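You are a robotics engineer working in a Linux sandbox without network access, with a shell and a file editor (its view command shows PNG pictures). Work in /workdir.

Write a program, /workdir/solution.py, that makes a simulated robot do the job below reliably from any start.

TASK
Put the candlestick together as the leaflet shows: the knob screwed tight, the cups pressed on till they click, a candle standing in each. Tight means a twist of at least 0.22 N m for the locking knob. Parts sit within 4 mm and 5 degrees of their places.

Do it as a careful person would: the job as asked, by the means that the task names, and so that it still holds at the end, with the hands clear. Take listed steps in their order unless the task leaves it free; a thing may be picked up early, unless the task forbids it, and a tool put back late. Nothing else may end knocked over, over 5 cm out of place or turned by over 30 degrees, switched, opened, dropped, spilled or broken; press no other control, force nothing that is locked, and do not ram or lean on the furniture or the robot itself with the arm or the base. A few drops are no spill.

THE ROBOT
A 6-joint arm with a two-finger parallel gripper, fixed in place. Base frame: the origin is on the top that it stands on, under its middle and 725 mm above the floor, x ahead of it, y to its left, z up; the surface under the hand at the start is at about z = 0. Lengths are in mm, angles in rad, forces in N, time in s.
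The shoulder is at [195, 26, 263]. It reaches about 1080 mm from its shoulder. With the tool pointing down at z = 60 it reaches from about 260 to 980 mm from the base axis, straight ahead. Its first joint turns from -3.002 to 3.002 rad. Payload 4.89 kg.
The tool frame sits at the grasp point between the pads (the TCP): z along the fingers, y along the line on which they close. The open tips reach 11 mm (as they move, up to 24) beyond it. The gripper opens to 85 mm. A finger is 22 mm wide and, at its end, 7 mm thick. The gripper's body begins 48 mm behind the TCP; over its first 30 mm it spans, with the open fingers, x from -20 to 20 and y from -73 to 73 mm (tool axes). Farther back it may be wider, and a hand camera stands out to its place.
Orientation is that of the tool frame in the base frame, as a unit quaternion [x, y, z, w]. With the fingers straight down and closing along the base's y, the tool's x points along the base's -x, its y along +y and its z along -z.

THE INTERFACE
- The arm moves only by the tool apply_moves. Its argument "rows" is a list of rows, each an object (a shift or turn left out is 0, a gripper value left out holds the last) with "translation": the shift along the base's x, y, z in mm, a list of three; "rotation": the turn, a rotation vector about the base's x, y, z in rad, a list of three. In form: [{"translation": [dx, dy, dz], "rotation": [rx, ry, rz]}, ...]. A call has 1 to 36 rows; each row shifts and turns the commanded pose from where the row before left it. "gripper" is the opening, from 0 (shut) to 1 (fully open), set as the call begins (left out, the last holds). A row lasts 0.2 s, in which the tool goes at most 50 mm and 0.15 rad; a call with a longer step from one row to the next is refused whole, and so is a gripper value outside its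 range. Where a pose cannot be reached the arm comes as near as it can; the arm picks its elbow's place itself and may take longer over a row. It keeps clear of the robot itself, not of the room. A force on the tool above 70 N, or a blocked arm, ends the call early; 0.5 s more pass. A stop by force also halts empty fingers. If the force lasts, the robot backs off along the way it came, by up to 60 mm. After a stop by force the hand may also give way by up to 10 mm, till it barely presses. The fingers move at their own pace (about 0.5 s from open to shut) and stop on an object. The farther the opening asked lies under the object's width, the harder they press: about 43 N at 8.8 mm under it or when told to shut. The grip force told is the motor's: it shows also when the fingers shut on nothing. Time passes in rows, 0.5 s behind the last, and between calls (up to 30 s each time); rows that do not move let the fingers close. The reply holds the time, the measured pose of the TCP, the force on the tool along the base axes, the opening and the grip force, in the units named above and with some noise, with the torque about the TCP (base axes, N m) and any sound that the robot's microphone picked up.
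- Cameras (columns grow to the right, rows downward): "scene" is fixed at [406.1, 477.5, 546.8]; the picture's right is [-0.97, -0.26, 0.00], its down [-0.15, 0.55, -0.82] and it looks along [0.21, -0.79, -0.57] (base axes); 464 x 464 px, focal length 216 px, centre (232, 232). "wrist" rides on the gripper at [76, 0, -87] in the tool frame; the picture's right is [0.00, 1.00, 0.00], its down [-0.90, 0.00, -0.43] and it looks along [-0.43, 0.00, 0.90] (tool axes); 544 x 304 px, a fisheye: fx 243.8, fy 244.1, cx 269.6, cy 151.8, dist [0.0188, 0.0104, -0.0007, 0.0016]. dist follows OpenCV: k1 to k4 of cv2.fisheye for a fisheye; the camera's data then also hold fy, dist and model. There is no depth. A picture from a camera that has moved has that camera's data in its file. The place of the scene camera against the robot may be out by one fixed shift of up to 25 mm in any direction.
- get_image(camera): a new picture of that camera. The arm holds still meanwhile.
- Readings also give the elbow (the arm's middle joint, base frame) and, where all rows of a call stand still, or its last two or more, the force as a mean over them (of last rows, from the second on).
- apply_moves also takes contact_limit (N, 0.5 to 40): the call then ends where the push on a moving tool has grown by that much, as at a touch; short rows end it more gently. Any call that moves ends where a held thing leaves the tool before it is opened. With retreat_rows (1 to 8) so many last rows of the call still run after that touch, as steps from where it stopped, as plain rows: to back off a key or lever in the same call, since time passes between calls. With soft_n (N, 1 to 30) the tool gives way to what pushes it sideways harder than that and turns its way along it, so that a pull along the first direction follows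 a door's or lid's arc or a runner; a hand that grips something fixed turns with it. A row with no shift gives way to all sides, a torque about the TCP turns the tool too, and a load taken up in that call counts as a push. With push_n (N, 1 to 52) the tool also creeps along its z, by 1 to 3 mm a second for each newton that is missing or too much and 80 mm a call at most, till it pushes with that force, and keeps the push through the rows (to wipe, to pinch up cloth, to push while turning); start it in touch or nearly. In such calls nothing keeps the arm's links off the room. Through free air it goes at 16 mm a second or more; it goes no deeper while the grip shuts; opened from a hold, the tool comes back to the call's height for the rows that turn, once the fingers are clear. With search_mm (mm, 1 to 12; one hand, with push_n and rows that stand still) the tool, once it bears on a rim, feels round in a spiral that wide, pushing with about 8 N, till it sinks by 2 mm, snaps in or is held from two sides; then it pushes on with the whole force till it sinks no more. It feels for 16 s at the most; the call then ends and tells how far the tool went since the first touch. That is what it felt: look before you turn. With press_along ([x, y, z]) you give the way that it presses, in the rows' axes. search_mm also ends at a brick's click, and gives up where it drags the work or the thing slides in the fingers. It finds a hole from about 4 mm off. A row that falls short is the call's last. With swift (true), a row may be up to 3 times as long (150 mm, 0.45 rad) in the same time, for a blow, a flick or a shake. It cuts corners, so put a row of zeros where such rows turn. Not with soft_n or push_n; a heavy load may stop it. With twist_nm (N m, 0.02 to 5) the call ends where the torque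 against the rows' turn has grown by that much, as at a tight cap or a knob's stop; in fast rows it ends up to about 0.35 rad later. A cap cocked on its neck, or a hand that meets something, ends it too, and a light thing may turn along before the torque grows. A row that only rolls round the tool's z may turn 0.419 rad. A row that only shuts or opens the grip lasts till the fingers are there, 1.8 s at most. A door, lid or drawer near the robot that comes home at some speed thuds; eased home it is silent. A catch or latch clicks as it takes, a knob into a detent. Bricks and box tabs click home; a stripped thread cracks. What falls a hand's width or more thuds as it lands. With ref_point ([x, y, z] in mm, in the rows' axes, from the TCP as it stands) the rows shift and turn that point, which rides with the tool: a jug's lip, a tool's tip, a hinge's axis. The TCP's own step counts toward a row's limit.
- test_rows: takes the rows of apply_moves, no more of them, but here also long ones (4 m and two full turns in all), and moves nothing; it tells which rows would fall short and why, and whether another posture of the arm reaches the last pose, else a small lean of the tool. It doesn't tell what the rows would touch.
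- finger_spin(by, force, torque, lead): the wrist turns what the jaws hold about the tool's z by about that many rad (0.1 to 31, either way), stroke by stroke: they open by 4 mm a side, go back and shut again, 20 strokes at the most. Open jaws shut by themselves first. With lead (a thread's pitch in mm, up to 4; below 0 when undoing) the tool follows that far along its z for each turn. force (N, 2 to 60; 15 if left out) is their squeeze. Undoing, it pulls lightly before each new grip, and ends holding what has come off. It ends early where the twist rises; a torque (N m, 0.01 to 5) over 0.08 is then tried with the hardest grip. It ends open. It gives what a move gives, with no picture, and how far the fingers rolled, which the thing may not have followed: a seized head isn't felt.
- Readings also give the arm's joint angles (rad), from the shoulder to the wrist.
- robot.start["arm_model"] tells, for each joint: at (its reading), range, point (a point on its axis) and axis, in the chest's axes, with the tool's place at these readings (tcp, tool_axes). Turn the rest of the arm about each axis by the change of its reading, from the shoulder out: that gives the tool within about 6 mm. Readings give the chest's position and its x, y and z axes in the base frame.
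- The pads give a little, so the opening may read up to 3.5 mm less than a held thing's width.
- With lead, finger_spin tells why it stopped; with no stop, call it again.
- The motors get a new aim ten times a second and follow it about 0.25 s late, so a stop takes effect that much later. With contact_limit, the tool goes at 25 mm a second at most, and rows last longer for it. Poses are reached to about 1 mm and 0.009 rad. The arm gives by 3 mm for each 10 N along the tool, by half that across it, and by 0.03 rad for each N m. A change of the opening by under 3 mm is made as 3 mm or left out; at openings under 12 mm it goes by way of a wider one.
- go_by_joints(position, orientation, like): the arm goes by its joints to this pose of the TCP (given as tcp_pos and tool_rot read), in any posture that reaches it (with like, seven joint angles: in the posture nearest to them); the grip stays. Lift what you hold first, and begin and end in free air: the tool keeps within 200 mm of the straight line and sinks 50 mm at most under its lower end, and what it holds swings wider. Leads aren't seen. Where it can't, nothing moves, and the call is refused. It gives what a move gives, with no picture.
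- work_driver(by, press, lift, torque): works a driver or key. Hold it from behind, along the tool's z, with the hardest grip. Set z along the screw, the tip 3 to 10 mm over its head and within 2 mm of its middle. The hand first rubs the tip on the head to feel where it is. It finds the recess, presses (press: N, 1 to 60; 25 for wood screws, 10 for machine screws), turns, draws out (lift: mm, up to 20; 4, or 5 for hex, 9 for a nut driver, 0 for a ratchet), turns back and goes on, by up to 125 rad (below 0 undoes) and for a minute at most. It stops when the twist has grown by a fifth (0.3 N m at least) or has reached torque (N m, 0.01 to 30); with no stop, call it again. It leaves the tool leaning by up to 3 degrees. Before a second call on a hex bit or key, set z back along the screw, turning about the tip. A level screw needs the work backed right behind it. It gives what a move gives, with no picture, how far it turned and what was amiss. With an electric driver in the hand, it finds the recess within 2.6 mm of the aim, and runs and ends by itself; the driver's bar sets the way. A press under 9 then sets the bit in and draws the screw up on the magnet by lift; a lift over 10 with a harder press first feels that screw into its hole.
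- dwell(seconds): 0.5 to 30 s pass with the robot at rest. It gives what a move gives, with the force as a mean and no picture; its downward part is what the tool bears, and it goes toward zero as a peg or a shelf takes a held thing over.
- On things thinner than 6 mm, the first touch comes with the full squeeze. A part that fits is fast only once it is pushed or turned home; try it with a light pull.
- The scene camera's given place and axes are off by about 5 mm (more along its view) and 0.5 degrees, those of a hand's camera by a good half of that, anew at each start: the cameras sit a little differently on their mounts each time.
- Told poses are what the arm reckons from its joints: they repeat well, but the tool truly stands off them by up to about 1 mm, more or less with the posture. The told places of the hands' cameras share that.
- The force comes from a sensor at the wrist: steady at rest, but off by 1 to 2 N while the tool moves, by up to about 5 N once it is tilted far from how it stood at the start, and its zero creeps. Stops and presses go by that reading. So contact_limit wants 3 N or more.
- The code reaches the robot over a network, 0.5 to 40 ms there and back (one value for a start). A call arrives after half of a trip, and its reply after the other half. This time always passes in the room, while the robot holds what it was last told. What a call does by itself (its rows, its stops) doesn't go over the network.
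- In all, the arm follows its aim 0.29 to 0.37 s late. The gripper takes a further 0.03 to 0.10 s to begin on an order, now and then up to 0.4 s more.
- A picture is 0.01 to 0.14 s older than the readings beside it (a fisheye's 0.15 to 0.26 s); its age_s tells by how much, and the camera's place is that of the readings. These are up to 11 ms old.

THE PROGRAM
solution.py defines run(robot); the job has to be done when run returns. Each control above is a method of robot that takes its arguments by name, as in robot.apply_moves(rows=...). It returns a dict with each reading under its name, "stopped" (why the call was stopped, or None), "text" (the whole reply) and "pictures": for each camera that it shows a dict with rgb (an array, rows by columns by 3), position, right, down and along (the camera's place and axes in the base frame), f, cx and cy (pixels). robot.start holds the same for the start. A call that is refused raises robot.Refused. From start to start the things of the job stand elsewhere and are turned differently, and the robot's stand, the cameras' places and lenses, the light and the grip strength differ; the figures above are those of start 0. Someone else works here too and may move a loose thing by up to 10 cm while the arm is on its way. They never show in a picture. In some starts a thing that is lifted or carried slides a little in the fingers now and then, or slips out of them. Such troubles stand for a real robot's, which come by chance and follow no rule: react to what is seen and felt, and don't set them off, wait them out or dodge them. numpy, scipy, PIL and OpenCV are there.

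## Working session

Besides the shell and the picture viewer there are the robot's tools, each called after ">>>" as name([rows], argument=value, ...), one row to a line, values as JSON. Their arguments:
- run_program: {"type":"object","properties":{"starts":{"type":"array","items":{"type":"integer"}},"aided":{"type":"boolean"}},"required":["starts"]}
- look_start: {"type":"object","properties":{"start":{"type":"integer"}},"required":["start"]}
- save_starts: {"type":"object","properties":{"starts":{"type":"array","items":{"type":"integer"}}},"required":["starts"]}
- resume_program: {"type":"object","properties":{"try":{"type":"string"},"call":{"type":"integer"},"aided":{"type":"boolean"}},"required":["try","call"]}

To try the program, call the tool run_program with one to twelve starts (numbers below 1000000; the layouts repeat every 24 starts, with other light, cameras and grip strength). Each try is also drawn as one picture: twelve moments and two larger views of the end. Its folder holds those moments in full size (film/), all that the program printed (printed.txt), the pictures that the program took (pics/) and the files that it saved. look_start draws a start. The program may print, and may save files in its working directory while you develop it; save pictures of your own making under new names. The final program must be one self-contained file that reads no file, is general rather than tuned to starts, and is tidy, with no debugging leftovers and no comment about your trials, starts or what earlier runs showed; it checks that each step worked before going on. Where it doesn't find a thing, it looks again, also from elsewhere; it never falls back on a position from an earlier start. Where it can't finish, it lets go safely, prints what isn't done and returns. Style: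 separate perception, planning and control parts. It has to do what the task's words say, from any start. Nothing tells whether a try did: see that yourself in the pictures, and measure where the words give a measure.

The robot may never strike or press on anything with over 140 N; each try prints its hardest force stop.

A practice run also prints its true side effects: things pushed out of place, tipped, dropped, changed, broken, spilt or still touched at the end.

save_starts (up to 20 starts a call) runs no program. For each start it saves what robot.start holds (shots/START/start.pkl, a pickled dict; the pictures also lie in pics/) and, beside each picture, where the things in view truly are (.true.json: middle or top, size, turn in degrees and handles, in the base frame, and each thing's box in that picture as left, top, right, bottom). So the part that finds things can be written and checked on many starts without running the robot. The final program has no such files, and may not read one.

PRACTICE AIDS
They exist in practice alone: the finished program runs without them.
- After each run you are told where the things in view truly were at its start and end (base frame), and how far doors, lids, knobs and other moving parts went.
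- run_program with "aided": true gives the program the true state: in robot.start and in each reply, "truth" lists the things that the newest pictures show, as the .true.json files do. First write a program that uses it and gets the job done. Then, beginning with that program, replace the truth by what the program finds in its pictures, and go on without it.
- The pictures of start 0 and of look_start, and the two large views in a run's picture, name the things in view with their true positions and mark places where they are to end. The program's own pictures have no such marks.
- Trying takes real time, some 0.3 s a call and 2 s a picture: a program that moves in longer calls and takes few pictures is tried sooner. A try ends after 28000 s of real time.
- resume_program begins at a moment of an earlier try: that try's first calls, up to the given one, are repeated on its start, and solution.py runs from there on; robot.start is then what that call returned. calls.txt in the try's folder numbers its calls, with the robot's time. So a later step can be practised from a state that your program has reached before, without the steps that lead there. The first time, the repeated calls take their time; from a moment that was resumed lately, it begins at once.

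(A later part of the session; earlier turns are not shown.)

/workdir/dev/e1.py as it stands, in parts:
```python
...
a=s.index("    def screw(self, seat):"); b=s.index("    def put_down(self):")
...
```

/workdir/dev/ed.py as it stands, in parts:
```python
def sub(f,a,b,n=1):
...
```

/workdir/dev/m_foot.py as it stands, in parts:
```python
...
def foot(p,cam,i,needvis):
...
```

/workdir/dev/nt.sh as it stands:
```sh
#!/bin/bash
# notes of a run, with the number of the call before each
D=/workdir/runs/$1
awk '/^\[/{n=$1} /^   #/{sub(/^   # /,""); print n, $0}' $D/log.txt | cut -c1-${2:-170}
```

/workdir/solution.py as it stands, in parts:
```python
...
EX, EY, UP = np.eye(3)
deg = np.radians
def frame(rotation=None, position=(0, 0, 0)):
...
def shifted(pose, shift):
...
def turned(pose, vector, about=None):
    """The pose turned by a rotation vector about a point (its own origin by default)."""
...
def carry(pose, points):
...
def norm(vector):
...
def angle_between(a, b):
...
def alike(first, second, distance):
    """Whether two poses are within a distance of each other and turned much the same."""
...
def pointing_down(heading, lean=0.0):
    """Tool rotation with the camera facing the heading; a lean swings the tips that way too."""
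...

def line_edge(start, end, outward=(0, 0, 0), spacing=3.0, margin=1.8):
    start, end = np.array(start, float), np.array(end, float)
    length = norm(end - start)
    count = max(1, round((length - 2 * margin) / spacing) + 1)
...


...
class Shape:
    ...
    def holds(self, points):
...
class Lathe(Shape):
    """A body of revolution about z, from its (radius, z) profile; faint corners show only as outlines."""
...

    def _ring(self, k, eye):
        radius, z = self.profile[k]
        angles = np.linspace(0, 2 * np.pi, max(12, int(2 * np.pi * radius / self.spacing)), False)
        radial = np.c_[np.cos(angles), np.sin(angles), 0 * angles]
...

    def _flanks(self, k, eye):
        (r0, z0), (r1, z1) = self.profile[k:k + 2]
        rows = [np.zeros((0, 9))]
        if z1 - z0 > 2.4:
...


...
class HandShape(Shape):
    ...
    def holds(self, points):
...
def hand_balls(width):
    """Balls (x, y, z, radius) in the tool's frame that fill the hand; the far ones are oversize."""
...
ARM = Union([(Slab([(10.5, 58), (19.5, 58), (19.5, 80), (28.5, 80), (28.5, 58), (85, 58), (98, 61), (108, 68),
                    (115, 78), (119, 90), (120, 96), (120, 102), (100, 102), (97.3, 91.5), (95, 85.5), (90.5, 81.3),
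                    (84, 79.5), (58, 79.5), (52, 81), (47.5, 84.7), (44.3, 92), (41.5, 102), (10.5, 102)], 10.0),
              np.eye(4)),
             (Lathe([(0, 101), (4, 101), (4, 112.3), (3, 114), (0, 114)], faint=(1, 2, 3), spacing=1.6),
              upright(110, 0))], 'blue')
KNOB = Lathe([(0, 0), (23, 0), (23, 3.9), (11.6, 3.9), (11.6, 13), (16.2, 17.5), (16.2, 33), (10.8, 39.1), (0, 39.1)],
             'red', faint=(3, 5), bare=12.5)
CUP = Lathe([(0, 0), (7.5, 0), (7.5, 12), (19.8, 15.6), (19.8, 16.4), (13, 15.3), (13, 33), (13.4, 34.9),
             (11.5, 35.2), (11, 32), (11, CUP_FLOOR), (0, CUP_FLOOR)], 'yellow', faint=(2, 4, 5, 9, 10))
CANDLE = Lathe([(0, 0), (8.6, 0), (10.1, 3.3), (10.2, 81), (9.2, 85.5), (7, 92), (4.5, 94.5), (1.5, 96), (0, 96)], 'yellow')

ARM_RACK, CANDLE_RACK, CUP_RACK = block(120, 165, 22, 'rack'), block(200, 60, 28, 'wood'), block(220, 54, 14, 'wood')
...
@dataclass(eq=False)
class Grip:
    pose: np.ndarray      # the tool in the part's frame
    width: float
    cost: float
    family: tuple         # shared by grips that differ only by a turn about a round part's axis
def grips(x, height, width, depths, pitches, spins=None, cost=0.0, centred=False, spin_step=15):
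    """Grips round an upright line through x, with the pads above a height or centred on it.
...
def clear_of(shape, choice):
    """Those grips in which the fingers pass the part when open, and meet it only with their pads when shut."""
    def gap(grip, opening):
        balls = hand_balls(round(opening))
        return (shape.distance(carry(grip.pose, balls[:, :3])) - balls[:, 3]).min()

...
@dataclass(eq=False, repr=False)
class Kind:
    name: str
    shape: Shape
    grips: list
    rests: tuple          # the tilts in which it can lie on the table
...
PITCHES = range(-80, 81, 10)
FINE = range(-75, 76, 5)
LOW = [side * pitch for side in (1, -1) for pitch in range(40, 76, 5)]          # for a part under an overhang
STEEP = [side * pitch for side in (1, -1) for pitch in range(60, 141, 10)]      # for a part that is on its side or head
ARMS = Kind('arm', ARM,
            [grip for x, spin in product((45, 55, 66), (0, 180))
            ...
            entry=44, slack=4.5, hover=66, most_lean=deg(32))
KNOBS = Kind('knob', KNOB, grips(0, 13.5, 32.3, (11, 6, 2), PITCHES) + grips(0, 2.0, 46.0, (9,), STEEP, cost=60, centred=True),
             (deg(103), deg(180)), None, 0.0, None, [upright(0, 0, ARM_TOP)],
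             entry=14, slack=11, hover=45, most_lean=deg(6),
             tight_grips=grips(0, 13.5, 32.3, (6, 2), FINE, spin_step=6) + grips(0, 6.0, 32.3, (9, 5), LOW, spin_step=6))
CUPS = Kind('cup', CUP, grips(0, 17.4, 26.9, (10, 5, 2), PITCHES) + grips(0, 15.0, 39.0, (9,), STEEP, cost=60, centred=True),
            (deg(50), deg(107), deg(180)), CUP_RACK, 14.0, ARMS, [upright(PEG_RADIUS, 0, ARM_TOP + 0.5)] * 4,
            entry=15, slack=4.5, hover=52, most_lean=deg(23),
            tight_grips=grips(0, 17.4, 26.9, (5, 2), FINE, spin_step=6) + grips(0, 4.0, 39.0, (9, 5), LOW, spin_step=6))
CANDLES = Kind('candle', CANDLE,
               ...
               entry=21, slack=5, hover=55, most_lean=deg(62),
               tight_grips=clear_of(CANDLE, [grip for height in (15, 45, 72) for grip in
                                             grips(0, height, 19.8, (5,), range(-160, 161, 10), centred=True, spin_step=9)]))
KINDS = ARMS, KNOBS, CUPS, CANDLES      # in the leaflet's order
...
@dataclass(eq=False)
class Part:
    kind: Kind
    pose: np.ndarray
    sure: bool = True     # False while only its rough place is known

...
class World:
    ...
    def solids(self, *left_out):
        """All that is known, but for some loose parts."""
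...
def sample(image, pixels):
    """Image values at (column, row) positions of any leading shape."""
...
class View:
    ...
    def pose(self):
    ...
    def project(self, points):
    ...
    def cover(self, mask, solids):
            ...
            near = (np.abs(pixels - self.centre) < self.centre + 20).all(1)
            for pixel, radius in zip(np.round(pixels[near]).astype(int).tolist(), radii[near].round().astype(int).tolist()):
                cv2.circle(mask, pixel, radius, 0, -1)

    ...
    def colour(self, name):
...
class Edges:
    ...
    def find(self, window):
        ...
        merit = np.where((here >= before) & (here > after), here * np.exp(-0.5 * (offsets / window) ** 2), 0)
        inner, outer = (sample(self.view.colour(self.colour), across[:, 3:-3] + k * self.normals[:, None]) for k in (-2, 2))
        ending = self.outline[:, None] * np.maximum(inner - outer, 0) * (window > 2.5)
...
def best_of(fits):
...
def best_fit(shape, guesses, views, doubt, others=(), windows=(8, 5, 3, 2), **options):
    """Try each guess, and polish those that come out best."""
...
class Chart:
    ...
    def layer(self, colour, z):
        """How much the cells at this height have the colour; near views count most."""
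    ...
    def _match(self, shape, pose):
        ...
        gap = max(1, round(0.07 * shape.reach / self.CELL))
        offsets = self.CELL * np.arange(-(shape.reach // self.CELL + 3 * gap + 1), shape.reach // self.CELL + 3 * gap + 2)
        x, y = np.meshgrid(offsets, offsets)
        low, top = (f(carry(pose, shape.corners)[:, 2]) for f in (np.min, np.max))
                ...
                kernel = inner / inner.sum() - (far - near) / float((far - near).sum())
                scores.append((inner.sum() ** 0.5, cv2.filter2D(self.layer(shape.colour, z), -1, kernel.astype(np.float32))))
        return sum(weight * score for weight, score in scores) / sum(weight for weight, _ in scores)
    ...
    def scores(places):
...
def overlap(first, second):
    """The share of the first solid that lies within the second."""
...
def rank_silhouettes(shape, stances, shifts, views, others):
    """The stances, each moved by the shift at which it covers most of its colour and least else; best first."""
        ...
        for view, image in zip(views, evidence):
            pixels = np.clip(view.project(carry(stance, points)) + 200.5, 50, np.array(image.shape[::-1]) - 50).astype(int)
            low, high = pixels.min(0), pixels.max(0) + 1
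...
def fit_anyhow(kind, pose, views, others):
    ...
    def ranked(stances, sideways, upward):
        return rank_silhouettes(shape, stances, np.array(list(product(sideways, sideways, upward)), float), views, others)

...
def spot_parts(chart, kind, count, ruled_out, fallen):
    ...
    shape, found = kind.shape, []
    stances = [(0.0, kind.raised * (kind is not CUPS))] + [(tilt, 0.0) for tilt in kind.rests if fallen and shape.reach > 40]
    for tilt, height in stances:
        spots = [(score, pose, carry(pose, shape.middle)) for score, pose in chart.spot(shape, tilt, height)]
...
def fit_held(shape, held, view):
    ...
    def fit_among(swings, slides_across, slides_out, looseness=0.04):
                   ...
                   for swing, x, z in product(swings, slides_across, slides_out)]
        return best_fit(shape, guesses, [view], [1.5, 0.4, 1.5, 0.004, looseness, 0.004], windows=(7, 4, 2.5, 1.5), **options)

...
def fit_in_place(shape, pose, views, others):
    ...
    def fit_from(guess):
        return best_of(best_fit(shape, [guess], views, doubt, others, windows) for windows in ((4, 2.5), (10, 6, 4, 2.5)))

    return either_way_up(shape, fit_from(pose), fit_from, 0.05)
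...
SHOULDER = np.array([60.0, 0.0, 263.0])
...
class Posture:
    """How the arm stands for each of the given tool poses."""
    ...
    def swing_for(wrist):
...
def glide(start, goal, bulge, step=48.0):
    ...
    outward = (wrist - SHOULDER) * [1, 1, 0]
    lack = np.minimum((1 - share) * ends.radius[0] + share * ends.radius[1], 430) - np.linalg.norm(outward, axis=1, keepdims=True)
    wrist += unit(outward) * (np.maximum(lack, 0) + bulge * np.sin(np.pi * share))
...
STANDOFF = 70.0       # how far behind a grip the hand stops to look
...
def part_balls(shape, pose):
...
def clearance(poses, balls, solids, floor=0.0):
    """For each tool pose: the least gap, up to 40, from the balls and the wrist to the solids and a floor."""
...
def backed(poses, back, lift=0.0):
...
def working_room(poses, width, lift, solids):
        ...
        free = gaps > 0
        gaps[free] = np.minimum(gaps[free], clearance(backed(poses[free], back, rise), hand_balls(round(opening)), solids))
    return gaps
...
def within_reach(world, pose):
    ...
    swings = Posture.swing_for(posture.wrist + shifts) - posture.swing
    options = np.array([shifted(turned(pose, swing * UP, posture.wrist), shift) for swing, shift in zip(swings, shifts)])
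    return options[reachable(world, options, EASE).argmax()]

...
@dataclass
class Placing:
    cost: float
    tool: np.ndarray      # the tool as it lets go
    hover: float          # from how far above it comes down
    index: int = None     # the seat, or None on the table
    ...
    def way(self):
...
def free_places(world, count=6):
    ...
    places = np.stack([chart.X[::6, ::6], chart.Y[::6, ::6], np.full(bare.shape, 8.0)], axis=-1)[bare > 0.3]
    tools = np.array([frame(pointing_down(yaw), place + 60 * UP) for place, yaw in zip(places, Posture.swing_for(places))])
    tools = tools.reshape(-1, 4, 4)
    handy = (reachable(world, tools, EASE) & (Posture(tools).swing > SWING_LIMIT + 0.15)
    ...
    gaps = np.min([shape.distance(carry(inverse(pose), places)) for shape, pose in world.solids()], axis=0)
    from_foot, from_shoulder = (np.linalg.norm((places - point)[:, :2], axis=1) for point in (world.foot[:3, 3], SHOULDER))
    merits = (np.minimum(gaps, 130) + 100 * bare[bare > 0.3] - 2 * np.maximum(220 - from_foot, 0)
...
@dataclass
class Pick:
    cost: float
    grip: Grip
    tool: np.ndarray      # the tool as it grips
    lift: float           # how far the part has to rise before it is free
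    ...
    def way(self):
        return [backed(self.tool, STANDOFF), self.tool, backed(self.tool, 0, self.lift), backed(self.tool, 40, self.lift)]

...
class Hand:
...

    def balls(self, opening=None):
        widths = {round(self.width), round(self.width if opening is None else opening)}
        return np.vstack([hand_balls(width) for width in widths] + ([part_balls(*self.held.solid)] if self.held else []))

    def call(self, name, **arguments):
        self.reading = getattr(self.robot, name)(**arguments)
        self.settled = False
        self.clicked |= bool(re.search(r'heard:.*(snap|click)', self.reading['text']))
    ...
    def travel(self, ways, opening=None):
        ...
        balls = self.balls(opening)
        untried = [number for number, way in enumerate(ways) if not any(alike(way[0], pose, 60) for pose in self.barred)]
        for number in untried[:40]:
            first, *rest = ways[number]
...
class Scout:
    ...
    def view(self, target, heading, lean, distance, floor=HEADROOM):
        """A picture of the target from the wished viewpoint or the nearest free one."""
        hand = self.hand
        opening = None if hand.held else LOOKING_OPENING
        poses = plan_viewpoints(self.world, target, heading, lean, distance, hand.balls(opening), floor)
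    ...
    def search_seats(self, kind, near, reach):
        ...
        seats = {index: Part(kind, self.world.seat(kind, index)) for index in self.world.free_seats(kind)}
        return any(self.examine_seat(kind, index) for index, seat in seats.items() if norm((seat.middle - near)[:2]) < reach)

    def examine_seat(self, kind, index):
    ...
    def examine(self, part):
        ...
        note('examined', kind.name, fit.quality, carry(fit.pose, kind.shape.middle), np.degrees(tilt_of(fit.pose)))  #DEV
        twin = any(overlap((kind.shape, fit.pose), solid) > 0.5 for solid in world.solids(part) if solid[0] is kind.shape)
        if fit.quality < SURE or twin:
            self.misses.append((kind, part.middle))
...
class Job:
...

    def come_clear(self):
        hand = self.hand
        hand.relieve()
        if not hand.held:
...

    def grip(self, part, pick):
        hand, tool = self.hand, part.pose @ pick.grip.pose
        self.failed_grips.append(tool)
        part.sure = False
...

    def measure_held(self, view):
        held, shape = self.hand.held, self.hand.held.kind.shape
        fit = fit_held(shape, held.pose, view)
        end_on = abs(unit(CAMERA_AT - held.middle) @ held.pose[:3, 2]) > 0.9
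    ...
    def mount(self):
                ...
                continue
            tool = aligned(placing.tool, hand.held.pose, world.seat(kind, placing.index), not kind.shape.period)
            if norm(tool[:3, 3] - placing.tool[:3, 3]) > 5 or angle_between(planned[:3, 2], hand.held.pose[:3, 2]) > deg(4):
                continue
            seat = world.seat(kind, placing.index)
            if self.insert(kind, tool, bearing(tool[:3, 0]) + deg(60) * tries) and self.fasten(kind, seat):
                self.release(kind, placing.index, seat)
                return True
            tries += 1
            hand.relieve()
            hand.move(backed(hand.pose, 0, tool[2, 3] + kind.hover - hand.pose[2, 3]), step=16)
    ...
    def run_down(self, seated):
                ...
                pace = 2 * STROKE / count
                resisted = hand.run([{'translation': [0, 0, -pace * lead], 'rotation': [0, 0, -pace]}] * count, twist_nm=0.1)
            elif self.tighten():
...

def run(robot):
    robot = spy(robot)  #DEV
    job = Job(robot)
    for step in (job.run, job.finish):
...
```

>>> resume_program(try="037_start400", call=103)

```text
start 400: the program ran to its end; ended at 673 s after 244 calls; force stops 0; side effects: none; picture: runs/040_start400/film.png
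truly, at the start (base frame, mm): candlestick foot middle [312.0, -255.0, 57.0], turned -90.0 degrees; candlestick arm middle [413.0, 6.0, 40.0], turned 3.0 degrees; taper candle middle [407.0, -472.0, 54.0], turned -106.0 degrees; candlestick arm middle [415.0, -36.0, 40.0], turned 3.0 degrees; taper candle middle [394.0, -520.0, 54.0], turned -106.0 degrees; candlestick arm middle [417.0, -78.0, 40.0], turned 3.0 degrees; taper candle middle [380.0, -568.0, 54.0], turned -106.0 degrees; candlestick arm middle [419.0, -120.0, 40.0], turned 3.0 degrees; taper candle middle [367.0, -616.0, 54.0], turned -106.0 degrees; candle cup middle [226.0, -722.0, 18.0], turned 171.0 degrees; candle cup middle [214.0, -419.0, 18.0], turned -96.0 degrees; candle cup middle [446.0, -400.0, 18.0], turned 3.0 degrees; candle cup middle [149.0, -557.0, 18.0], turned -159.0 degrees; locking knob middle [154.0, -250.0, 20.0], turned -155.0 degrees; leaflet middle [616.0, -288.0, 133.0], turned -93.0 degrees; arm holder middle [416.0, -57.0, 11.0], turned -87.0 degrees
truly, at the end (base frame, mm): candlestick foot middle [312.0, -255.0, 57.0], turned -90.0 degrees; candlestick arm middle [314.0, -191.0, 85.0], turned 88.0 degrees; taper candle middle [421.0, -258.0, 165.0], turned -91.0 degrees; candlestick arm middle [247.0, -256.0, 86.0], turned -180.0 degrees; taper candle middle [311.0, -364.0, 166.0], turned -106.0 degrees; candlestick arm middle [311.0, -320.0, 86.0], turned -90.0 degrees; taper candle middle [203.0, -256.0, 166.0], turned -120.0 degrees; candlestick arm middle [377.0, -257.0, 86.0], turned -1.0 degrees; taper candle middle [315.0, -146.0, 165.0], turned -166.0 degrees; candle cup middle [315.0, -146.0, 120.0], turned -40.0 degrees; candle cup middle [421.0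, -258.0, 120.0], turned -67.0 degrees; candle cup middle [311.0, -365.0, 120.0], turned -56.0 degrees; candle cup middle [203.0, -256.0, 120.0], turned 127.0 degrees; locking knob middle [312.0, -255.0, 122.0], turned 161.0 degrees; leaflet middle [616.0, -288.0, 133.0], turned -93.0 degrees; arm holder middle [416.0, -56.0, 11.0], turned -87.0 degrees
The candlestick is put together.
```

```bash
cd /workdir; dev/nt.sh 040_start400 200 | head -50; cat runs/040_start400/printed.txt
```

```text
[12] spot candle ((0.61 (407.00 -470.00 54.00) True) (0.58 (395.00 -519.00 54.00) True) (0.46 (379.00 -563.00 54.00) True) (0.44 (367.00 -613.00 54.00) True) (0.23 (442.00 -399.00 54.00) False) (0.22 
[12] spot knob ((0.54 (137.00 -193.00 20.00) True))
[12] spot cup ((0.63 (149.00 -556.00 17.00) True) (0.58 (446.00 -398.00 18.00) True) (0.52 (227.00 -722.00 18.00) True) (0.45 (213.00 -418.00 17.00) True))
[15] pick knob (0 13.50 2 -70 None 32.30) 407 0.87 [1.8 -2.3 -0.1] [136.8 -192.6 19.5]
[16] at grip [-0.0 0.1 0.2]
[21] held knob 0.60 [-0.1 0.0 0.6] [-0.0 -0.1 -0.0]
[23] put down knob 103.00 [0.8 -0.4 -0.0]
[34] examined knob 0.81 [490.4 139.9 18.8] 103.41
[37] pick knob (0 13.50 2 -60 None 32.30) 152 0.86 [0.4 -0.5 -0.3] [490.4 139.9 18.9]
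[38] at grip [0.6 0.9 -0.2]
[43] held knob 0.40 [-0.5 0.2 -0.2] [-0.0 -0.1 0.0]
[45] put down knob 0.00 [1.0 -0.2 -0.3]
[50] pick knob (0 13.50 11 0 None 32.30) 3 0.82 [0.3 0.2 -0.3] [490.0 140.0 19.6]
[51] at grip [0.0 0.2 0.1]
[56] held knob 0.66 [-0.2 0.1 -0.5] [0.1 0.2 0.0]
[56] carrier 0 0.96 [-0.1 0.2 -0.0] [0.0 -0.0 -0.0]
[58] insert knob 8.16 [0.3 -0.2] [0.1 -0.7 1.0]
[100] twist 0.08 [-0.9 2.5 15.2]
[101] twist 0.06 [-1.1 2.7 13.0]
[102] twist 0.10 [0.6 -1.2 10.9]
[103] twist 0.06 [1.0 -0.5 10.8]
[104] twist 0.05 [-1.1 1.4 10.8]
[105] twist 0.14 [-0.6 0.4 8.9]
[106] twist 0.18 [0.9 -1.8 7.6]
[107] twist 0.18 [0.3 1.0 9.3]
[108] twist 0.24 [-0.1 -1.5 7.7]
[109] twist 0.24 [0.3 0.7 9.3]
[110] twist 0.30 [-0.4 0.9 9.4]
[111] twist 0.26 [0.0 -2.0 8.7]
[112] twist 0.36 [-0.7 1.4 9.4]
[113] twist 0.39 [0.9 -2.0 7.9]
[116] knob -0.54 True
[121] pick cup (0 17.40 10 0 None 26.90) 0 0.82 [-0.0 -0.6 0.6] [213.0 -418.3 16.9]
[122] at grip [0.2 0.0 -0.3]
[127] held cup 0.75 [-1.0 0.1 0.0] [-0.0 -0.2 0.0]
[127] carrier 0 0.75 [0.5 -0.5 -1.1] [0.2 -0.9 -0.4]
[129] insert cup 7.27 [0.4 -0.2] [0.3 -0.2 -0.1]
[130] pushed -0.33 [0.7 -0.9] [0.5 0.7 2.5]
[138] pick cup (0 17.40 10 0 None 26.90) 2 0.81 [-0.8 -2.1 -0.0] [446.1 -398.3 17.6]
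[139] at grip [-0.2 -0.3 0.2]
[144] held cup 0.83 [-1.1 0.1 0.1] [0.0 -0.1 -0.0]
[144] carrier 3 0.76 [0.3 -0.7 -0.9] [-0.1 -0.5 0.1]
[146] insert cup 1.27 [0.2 -0.4] [0.2 0.6 1.8]
[152] pick cup (0 17.40 10 0 None 26.90) 8 0.78 [-0.6 -0.9 0.1] [148.7 -556.0 17.4]
[153] at grip [0.5 -0.5 -1.1]
[158] held cup 0.79 [-0.6 0.2 -0.3] [0.0 -0.1 0.0]
[158] carrier 2 0.77 [0.2 -0.5 -1.1] [0.0 -0.5 0.4]
[160] insert cup 1.98 [0.1 -0.3] [0.1 0.2 3.4]
[166] pick cup (0 17.40 10 -10 None 26.90) 16 0.89 [-1.2 0.5 0.1] [226.7 -721.9 17.6]
[167] at grip [-0.3 0.5 0.3]
The candlestick is put together.
```

View /workdir/runs/040_start400/film.png

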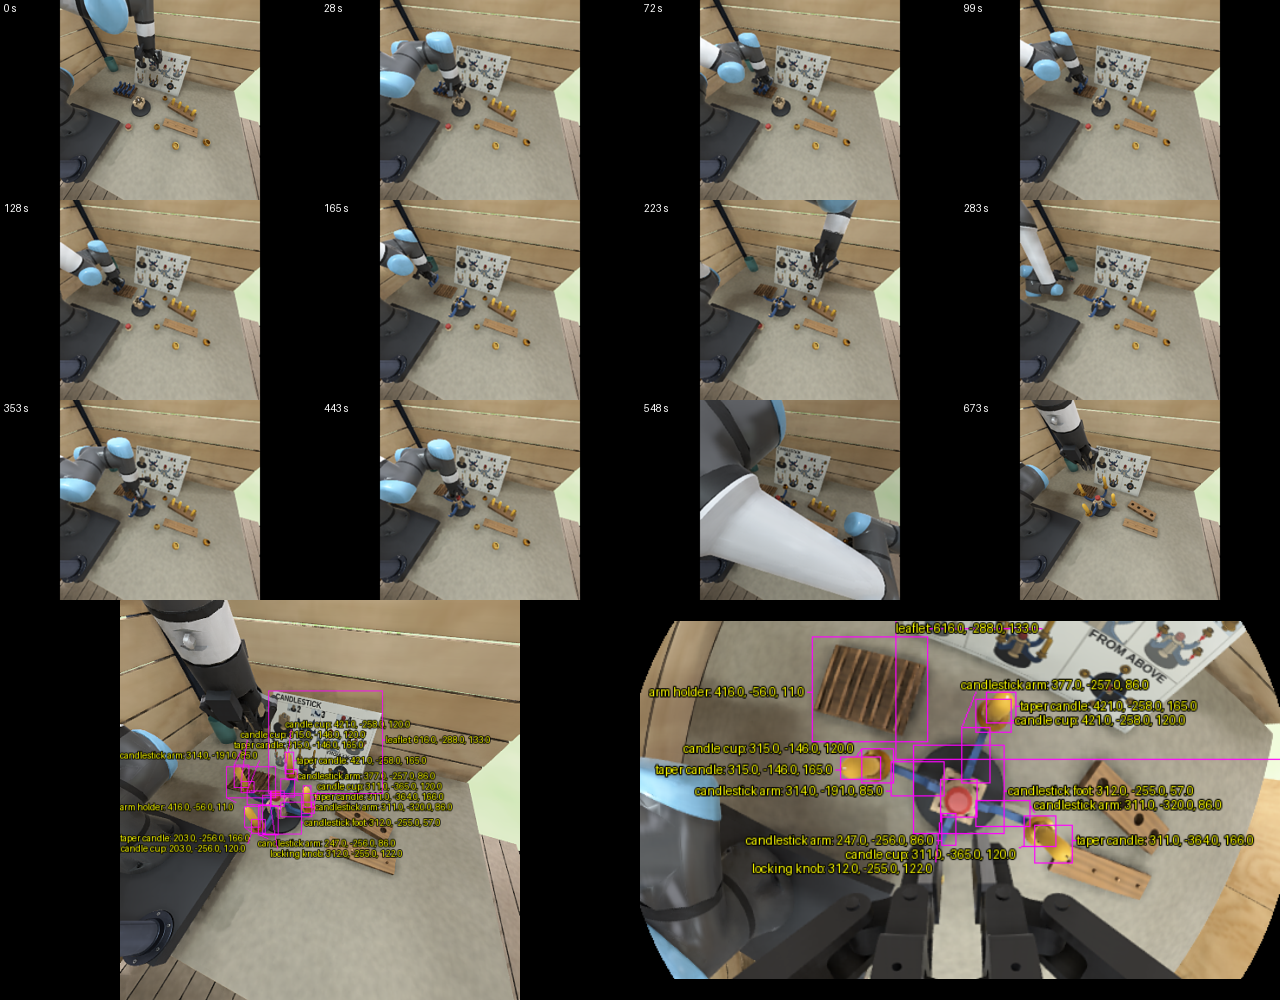

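```bash
cd /workdir; cp -r src bak/src_i; cat > dev/final.sh <<'EOF'
#!/bin/bash
cd /workdir; cat src/[a-z]_*.py | grep -v '#DEV' > solution.py
EOF
chmod +x dev/final.sh; dev/final.sh; python3 -m pyflakes solution.py 2>&1 | head; python3 -m pycodestyle --version; awk 'length>120{print FILENAME":"FNR": "length}' src/*.py | while IFS=: read f n l; do sed -n "${n}p" $f | grep -q '#DEV' || echo "$f:$n:$l"; done
python3 - <<'EOF'
import ast,re,collections
src=open('/workdir/solution.py').read(); t=ast.parse(src)
defs=collections.Counter(); uses=collections.Counter()
for n in ast.walk(t):
    if isinstance(n,(ast.FunctionDef,ast.ClassDef)): defs[n.name]+=1
    elif isinstance(n,ast.Name): (defs if isinstance(n.ctx,ast.Store) else uses)[n.id]+=1
    elif isinstance(n,ast.Attribute): (defs if isinstance(n.ctx,ast.Store) else uses)[n.attr]+=1
    elif isinstance(n,ast.alias): defs[n.asname or n.name]+=1
print('unused',[k for k in defs if not uses[k]])
for f in ast.walk(t):
    if isinstance(f,ast.FunctionDef):
        st={n.id for n in ast.walk(f) if isinstance(n,ast.Name) and isinstance(n.ctx,ast.Store)}|{a.arg for a in f.args.args}
        ld={n.id for n in ast.walk(f) if isinstance(n,ast.Name) and isinstance(n.ctx,ast.Load)}
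        u=st-ld-{'_','self'}
        if u: print(f.name,u)
print([ (f.name,f.end_lineno-f.lineno) for f in ast.walk(t) if isinstance(f,ast.FunctionDef) and f.end_lineno-f.lineno>28])
print('no doc',[f.name for f in ast.walk(t) if isinstance(f,(ast.FunctionDef,ast.ClassDef)) and not ast.get_docstring(f) and f.end_lineno-f.lineno>5])
EOF
wc solution.py
```

```text
python3.13: No module named pyflakes
src/b_shapes.py:268: 124
src/c_world.py:94: 127
src/c_world.py:97: 121
src/c_world.py:98: 125
src/c_world.py:107: 125
src/d_camera.py:137: 124
src/d_camera.py:178: 124
src/e_chart.py:44: 122
src/e_chart.py:54: 125
src/f_recognise.py:64: 123
src/f_recognise.py:90: 122
src/f_recognise.py:114: 125
src/f_recognise.py:150: 126
src/f_recognise.py:169: 122
src/g_kin.py:58: 130
src/h_plan.py:45: 123
src/h_plan.py:67: 121
src/h_plan.py:201: 123
src/h_plan.py:206: 123
src/h_plan.py:241: 122
src/i_hand.py:76: 121
src/i_hand.py:141: 121
src/j_scout.py:196: 125
src/j_scout.py:220: 122
src/k_job.py:209: 124
src/k_job.py:304: 125
unused ['_', 'above']
shove {'above'}
[('fit_shape', 32), ('find_leaflet', 35), ('plan_route', 30)]
no doc ['line_edge', 'Kind', 'Part', 'Placing', 'Pick', 'run', '__init__', '_ring', '_flanks', '__init__', 'holds', '__init__', '__init__', '__init__', 'scores', 'best_near', '__init__', 'way_up', '__init__', 'call', '__init__', 'come_clear', 'shove', 'grip', 'measure_held']
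  2373  14460 119775 solution.py
python3.13: No module named pycodestyle
```

```bash
cd /workdir/dev; cat ed.py; cp ../solution.py /tmp/before.py; python3 - <<'EOF'
from ed import sub
sub('b',"""CANDLE = Lathe([(0, 0), (8.6, 0), (10.1, 3.3), (10.2, 81), (9.2, 85.5), (7, 92), (4.5, 94.5), (1.5, 96), (0, 96)], 'yellow')""",
"""CANDLE = Lathe([(0, 0), (8.6, 0), (10.1, 3.3), (10.2, 81), (9.2, 85.5), (7, 92), (4.5, 94.5), (1.5, 96), (0, 96)],
               'yellow')""")
sub('c',"""KNOBS = Kind('knob', KNOB, grips(0, 13.5, 32.3, (11, 6, 2), PITCHES) + grips(0, 2.0, 46.0, (9,), STEEP, cost=60, centred=True),""",
"""KNOBS = Kind('knob', KNOB,
             grips(0, 13.5, 32.3, (11, 6, 2), PITCHES) + grips(0, 2.0, 46.0, (9,), STEEP, cost=60, centred=True),""")
sub('c',"""tight_grips=grips(0, 13.5, 32.3, (6, 2), FINE, spin_step=6) + grips(0, 6.0, 32.3, (9, 5), LOW, spin_step=6))""",
"""tight_grips=(grips(0, 13.5, 32.3, (6, 2), FINE, spin_step=6)
                          + grips(0, 6.0, 32.3, (9, 5), LOW, spin_step=6)))""")
sub('c',"""CUPS = Kind('cup', CUP, grips(0, 17.4, 26.9, (10, 5, 2), PITCHES) + grips(0, 15.0, 39.0, (9,), STEEP, cost=60, centred=True),""",
"""CUPS = Kind('cup', CUP,
            grips(0, 17.4, 26.9, (10, 5, 2), PITCHES) + grips(0, 15.0, 39.0, (9,), STEEP, cost=60, centred=True),""")
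sub('c',"""tight_grips=grips(0, 17.4, 26.9, (5, 2), FINE, spin_step=6) + grips(0, 4.0, 39.0, (9, 5), LOW, spin_step=6))""",
"""tight_grips=(grips(0, 17.4, 26.9, (5, 2), FINE, spin_step=6)
                         + grips(0, 4.0, 39.0, (9, 5), LOW, spin_step=6)))""")
sub('c',"""               tight_grips=clear_of(CANDLE, [grip for height in (15, 45, 72) for grip in
                                             grips(0, height, 19.8, (5,), range(-160, 161, 10), centred=True, spin_step=9)]))""",
"""               tight_grips=clear_of(CANDLE, [grip for height in (15, 45, 72) for grip in
                                             grips(0, height, 19.8, (5,), ALL_ROUND, centred=True, spin_step=9)]))""")
sub('c',"""ARMS = Kind('arm', ARM,""","""ALL_ROUND = range(-160, 161, 10)
ARMS = Kind('arm', ARM,""")
sub('d',"""            for pixel, radius in zip(np.round(pixels[near]).astype(int).tolist(), radii[near].round().astype(int).tolist()):
                cv2.circle(mask, pixel, radius, 0, -1)""",
"""            for column, row, radius in np.c_[pixels, radii][near].round().astype(int).tolist():
                cv2.circle(mask, (column, row), radius, 0, -1)""")
sub('d',"""        inner, outer = (sample(self.view.colour(self.colour), across[:, 3:-3] + k * self.normals[:, None]) for k in (-2, 2))""",
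"""        tint = self.view.colour(self.colour)
        inner, outer = (sample(tint, across[:, 3:-3] + k * self.normals[:, None]) for k in (-2, 2))""")
sub('e',"""        offsets = self.CELL * np.arange(-(shape.reach // self.CELL + 3 * gap + 1), shape.reach // self.CELL + 3 * gap + 2)
""","""        extent = shape.reach // self.CELL + 3 * gap + 1
        offsets = self.CELL * np.arange(-extent, extent + 1)
""")
sub('e',"""                scores.append((inner.sum() ** 0.5, cv2.filter2D(self.layer(shape.colour, z), -1, kernel.astype(np.float32))))""",
"""                score = cv2.filter2D(self.layer(shape.colour, z), -1, kernel.astype(np.float32))
                scores.append((inner.sum() ** 0.5, score))""")
sub('f',"""            pixels = np.clip(view.project(carry(stance, points)) + 200.5, 50, np.array(image.shape[::-1]) - 50).astype(int)""",
"""            pixels = view.project(carry(stance, points)) + 200.5
            pixels = np.clip(pixels, 50, np.array(image.shape[::-1]) - 50).astype(int)""")
sub('f',"""        return rank_silhouettes(shape, stances, np.array(list(product(sideways, sideways, upward)), float), views, others)""",
"""        shifts = np.array(list(product(sideways, sideways, upward)), float)
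        return rank_silhouettes(shape, stances, shifts, views, others)""")
sub('f',"""    stances = [(0.0, kind.raised * (kind is not CUPS))] + [(tilt, 0.0) for tilt in kind.rests if fallen and shape.reach > 40]""",
"""    stances = [(0.0, kind.raised * (kind is not CUPS))]
    stances += [(tilt, 0.0) for tilt in kind.rests if fallen and shape.reach > 40]""")
sub('f',"""        return best_fit(shape, guesses, [view], [1.5, 0.4, 1.5, 0.004, looseness, 0.004], windows=(7, 4, 2.5, 1.5), **options)""",
"""        doubt = [1.5, 0.4, 1.5, 0.004, looseness, 0.004]
        return best_fit(shape, guesses, [view], doubt, windows=(7, 4, 2.5, 1.5), **options)""")
sub('f',"""        return best_of(best_fit(shape, [guess], views, doubt, others, windows) for windows in ((4, 2.5), (10, 6, 4, 2.5)))""",
"""        return best_of(best_fit(shape, [guess], views, doubt, others, windows)
                       for windows in ((4, 2.5), (10, 6, 4, 2.5)))""")
sub('g',"""    lack = np.minimum((1 - share) * ends.radius[0] + share * ends.radius[1], 430) - np.linalg.norm(outward, axis=1, keepdims=True)""",
"""    radii = np.minimum((1 - share) * ends.radius[0] + share * ends.radius[1], 430)
    lack = radii - np.linalg.norm(outward, axis=1, keepdims=True)""")
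sub('h',"""        gaps[free] = np.minimum(gaps[free], clearance(backed(poses[free], back, rise), hand_balls(round(opening)), solids))""",
"""        balls = hand_balls(round(opening))
        gaps[free] = np.minimum(gaps[free], clearance(backed(poses[free], back, rise), balls, solids))""")
sub('h',"""    options = np.array([shifted(turned(pose, swing * UP, posture.wrist), shift) for swing, shift in zip(swings, shifts)])""",
"""    options = np.array([shifted(turned(pose, swing * UP, posture.wrist), shift)
                        for swing, shift in zip(swings, shifts)])""")
sub('h',"""    tools = np.array([frame(pointing_down(yaw), place + 60 * UP) for place, yaw in zip(places, Posture.swing_for(places))])
    tools = tools.reshape(-1, 4, 4)""",
"""    tools = np.array([frame(pointing_down(yaw), place + 60 * UP)
                      for place, yaw in zip(places, Posture.swing_for(places))]).reshape(-1, 4, 4)""")
sub('h',"""    from_foot, from_shoulder = (np.linalg.norm((places - point)[:, :2], axis=1) for point in (world.foot[:3, 3], SHOULDER))""",
"""    from_foot = np.linalg.norm((places - world.foot[:3, 3])[:, :2], axis=1)
    from_shoulder = np.linalg.norm((places - SHOULDER)[:, :2], axis=1)""")
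sub('h',"""        return [backed(self.tool, STANDOFF), self.tool, backed(self.tool, 0, self.lift), backed(self.tool, 40, self.lift)]""",
"""        tool = self.tool
        return [backed(tool, STANDOFF), tool, backed(tool, 0, self.lift), backed(tool, 40, self.lift)]""")
sub('i',"""        return np.vstack([hand_balls(width) for width in widths] + ([part_balls(*self.held.solid)] if self.held else []))""",
"""        load = [part_balls(*self.held.solid)] if self.held else []
        return np.vstack([hand_balls(width) for width in widths] + load)""")
sub('i',"""        untried = [number for number, way in enumerate(ways) if not any(alike(way[0], pose, 60) for pose in self.barred)]""",
"""        untried = [number for number, way in enumerate(ways)
                   if not any(alike(way[0], pose, 60) for pose in self.barred)]""")
sub('j',"""        return any(self.examine_seat(kind, index) for index, seat in seats.items() if norm((seat.middle - near)[:2]) < reach)""",
"""        return any(self.examine_seat(kind, index) for index, seat in seats.items()
                   if norm((seat.middle - near)[:2]) < reach)""")
sub('j',"""        twin = any(overlap((kind.shape, fit.pose), solid) > 0.5 for solid in world.solids(part) if solid[0] is kind.shape)""",
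"""        twin = any(overlap((kind.shape, fit.pose), solid) > 0.5
                   for solid in world.solids(part) if solid[0] is kind.shape)""")
sub('k',"""            tool = aligned(placing.tool, hand.held.pose, world.seat(kind, placing.index), not kind.shape.period)
            if norm(tool[:3, 3] - placing.tool[:3, 3]) > 5 or angle_between(planned[:3, 2], hand.held.pose[:3, 2]) > deg(4):
                continue
            seat = world.seat(kind, placing.index)
""","""            seat = world.seat(kind, placing.index)
            tool = aligned(placing.tool, hand.held.pose, seat, not kind.shape.period)
            swung = angle_between(planned[:3, 2], hand.held.pose[:3, 2]) > deg(4)
            if swung or norm(tool[:3, 3] - placing.tool[:3, 3]) > 5:
                continue
""")
sub('k',"""                resisted = hand.run([{'translation': [0, 0, -pace * lead], 'rotation': [0, 0, -pace]}] * count, twist_nm=0.1)""",
"""                row = {'translation': [0, 0, -pace * lead], 'rotation': [0, 0, -pace]}
                resisted = hand.run([row] * count, twist_nm=0.1)""")
sub('k',"""        hand = self.hand
        above, behind, through, _ = ways""",'''        """Push a part along the table with the shut fingers, in the first of the ways that is open."""
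        hand = self.hand
        _, behind, through, _ = ways''')
# docstrings
sub('b',"""def line_edge(start, end, outward=(0, 0, 0), spacing=3.0, margin=1.8):
""",'''def line_edge(start, end, outward=(0, 0, 0), spacing=3.0, margin=1.8):
    """Edge samples along a straight line."""
''')
sub('b',"""    def _ring(self, k, eye):
""",'''    def _ring(self, k, eye):
        """Edge samples on the circle through a corner of the profile."""
''')
sub('b',"""    def _flanks(self, k, eye):
""",'''    def _flanks(self, k, eye):
        """Edge samples on the two outlines of the band above a corner of the profile."""
''')
sub('c',"""class Kind:
""",'''class Kind:
    """One sort of part: its shape, how it can be gripped, and where it belongs."""

''')
sub('c',"""class Grip:
""",'''class Grip:
    """One way to hold a part."""

''')
sub('c',"""class Part:
""",'''class Part:
    """A part that is loose, or held."""

''')
sub('h',"""class Placing:
""",'''class Placing:
    """One way to set the held part on a seat or on the table."""

''')
sub('h',"""class Pick:
""",'''class Pick:
    """One way to take a loose part up."""

''')
sub('i',"""    def call(self, name, **arguments):
""",'''    def call(self, name, **arguments):
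        """Use one of the robot's controls; tells why it was stopped, if so, and notices a lost part."""
''')
sub('i',"""    def balls(self, opening=None):
""",'''    def balls(self, opening=None):
        """Balls that fill the hand, as it is and at another opening, and what it holds."""
''')
sub('k',"""    def come_clear(self):
""",'''    def come_clear(self):
        """Stop pressing, and draw the hand out from among the things."""
''')
sub('k',"""    def grip(self, part, pick):
""",'''    def grip(self, part, pick):
        """Feel the way in, grip, check the width and lift."""
''')
sub('k',"""    def measure_held(self, view):
""",'''    def measure_held(self, view):
        """Measure how the part sits in the fingers."""
''')
sub('k',"""def run(robot):
""",'''def run(robot):
    """Do the job, take the hand clear, and tell what is left undone."""
''')
EOF
cd ..; dev/final.sh; awk 'length>120' solution.py; python3 -c "import solution"; diff <(python3 -c "import ast;print(ast.unparse(ast.parse(open('/tmp/before.py').read())))") <(python3 -c "import ast;print(ast.unparse(ast.parse(open('solution.py').read())))") | grep -c '^[<>]'; rm -rf __pycache__
```

```text
def sub(f,a,b,n=1):
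    f='/workdir/src/'+[x for x in __import__('os').listdir('/workdir/src') if x.startswith(f+'_')][0]
    s=open(f).read(); assert s.count(a)>=1,(f,a); assert n!=1 or s.count(a)==1,('many',f,a); open(f,'w').write(s.replace(a,b))
73
```

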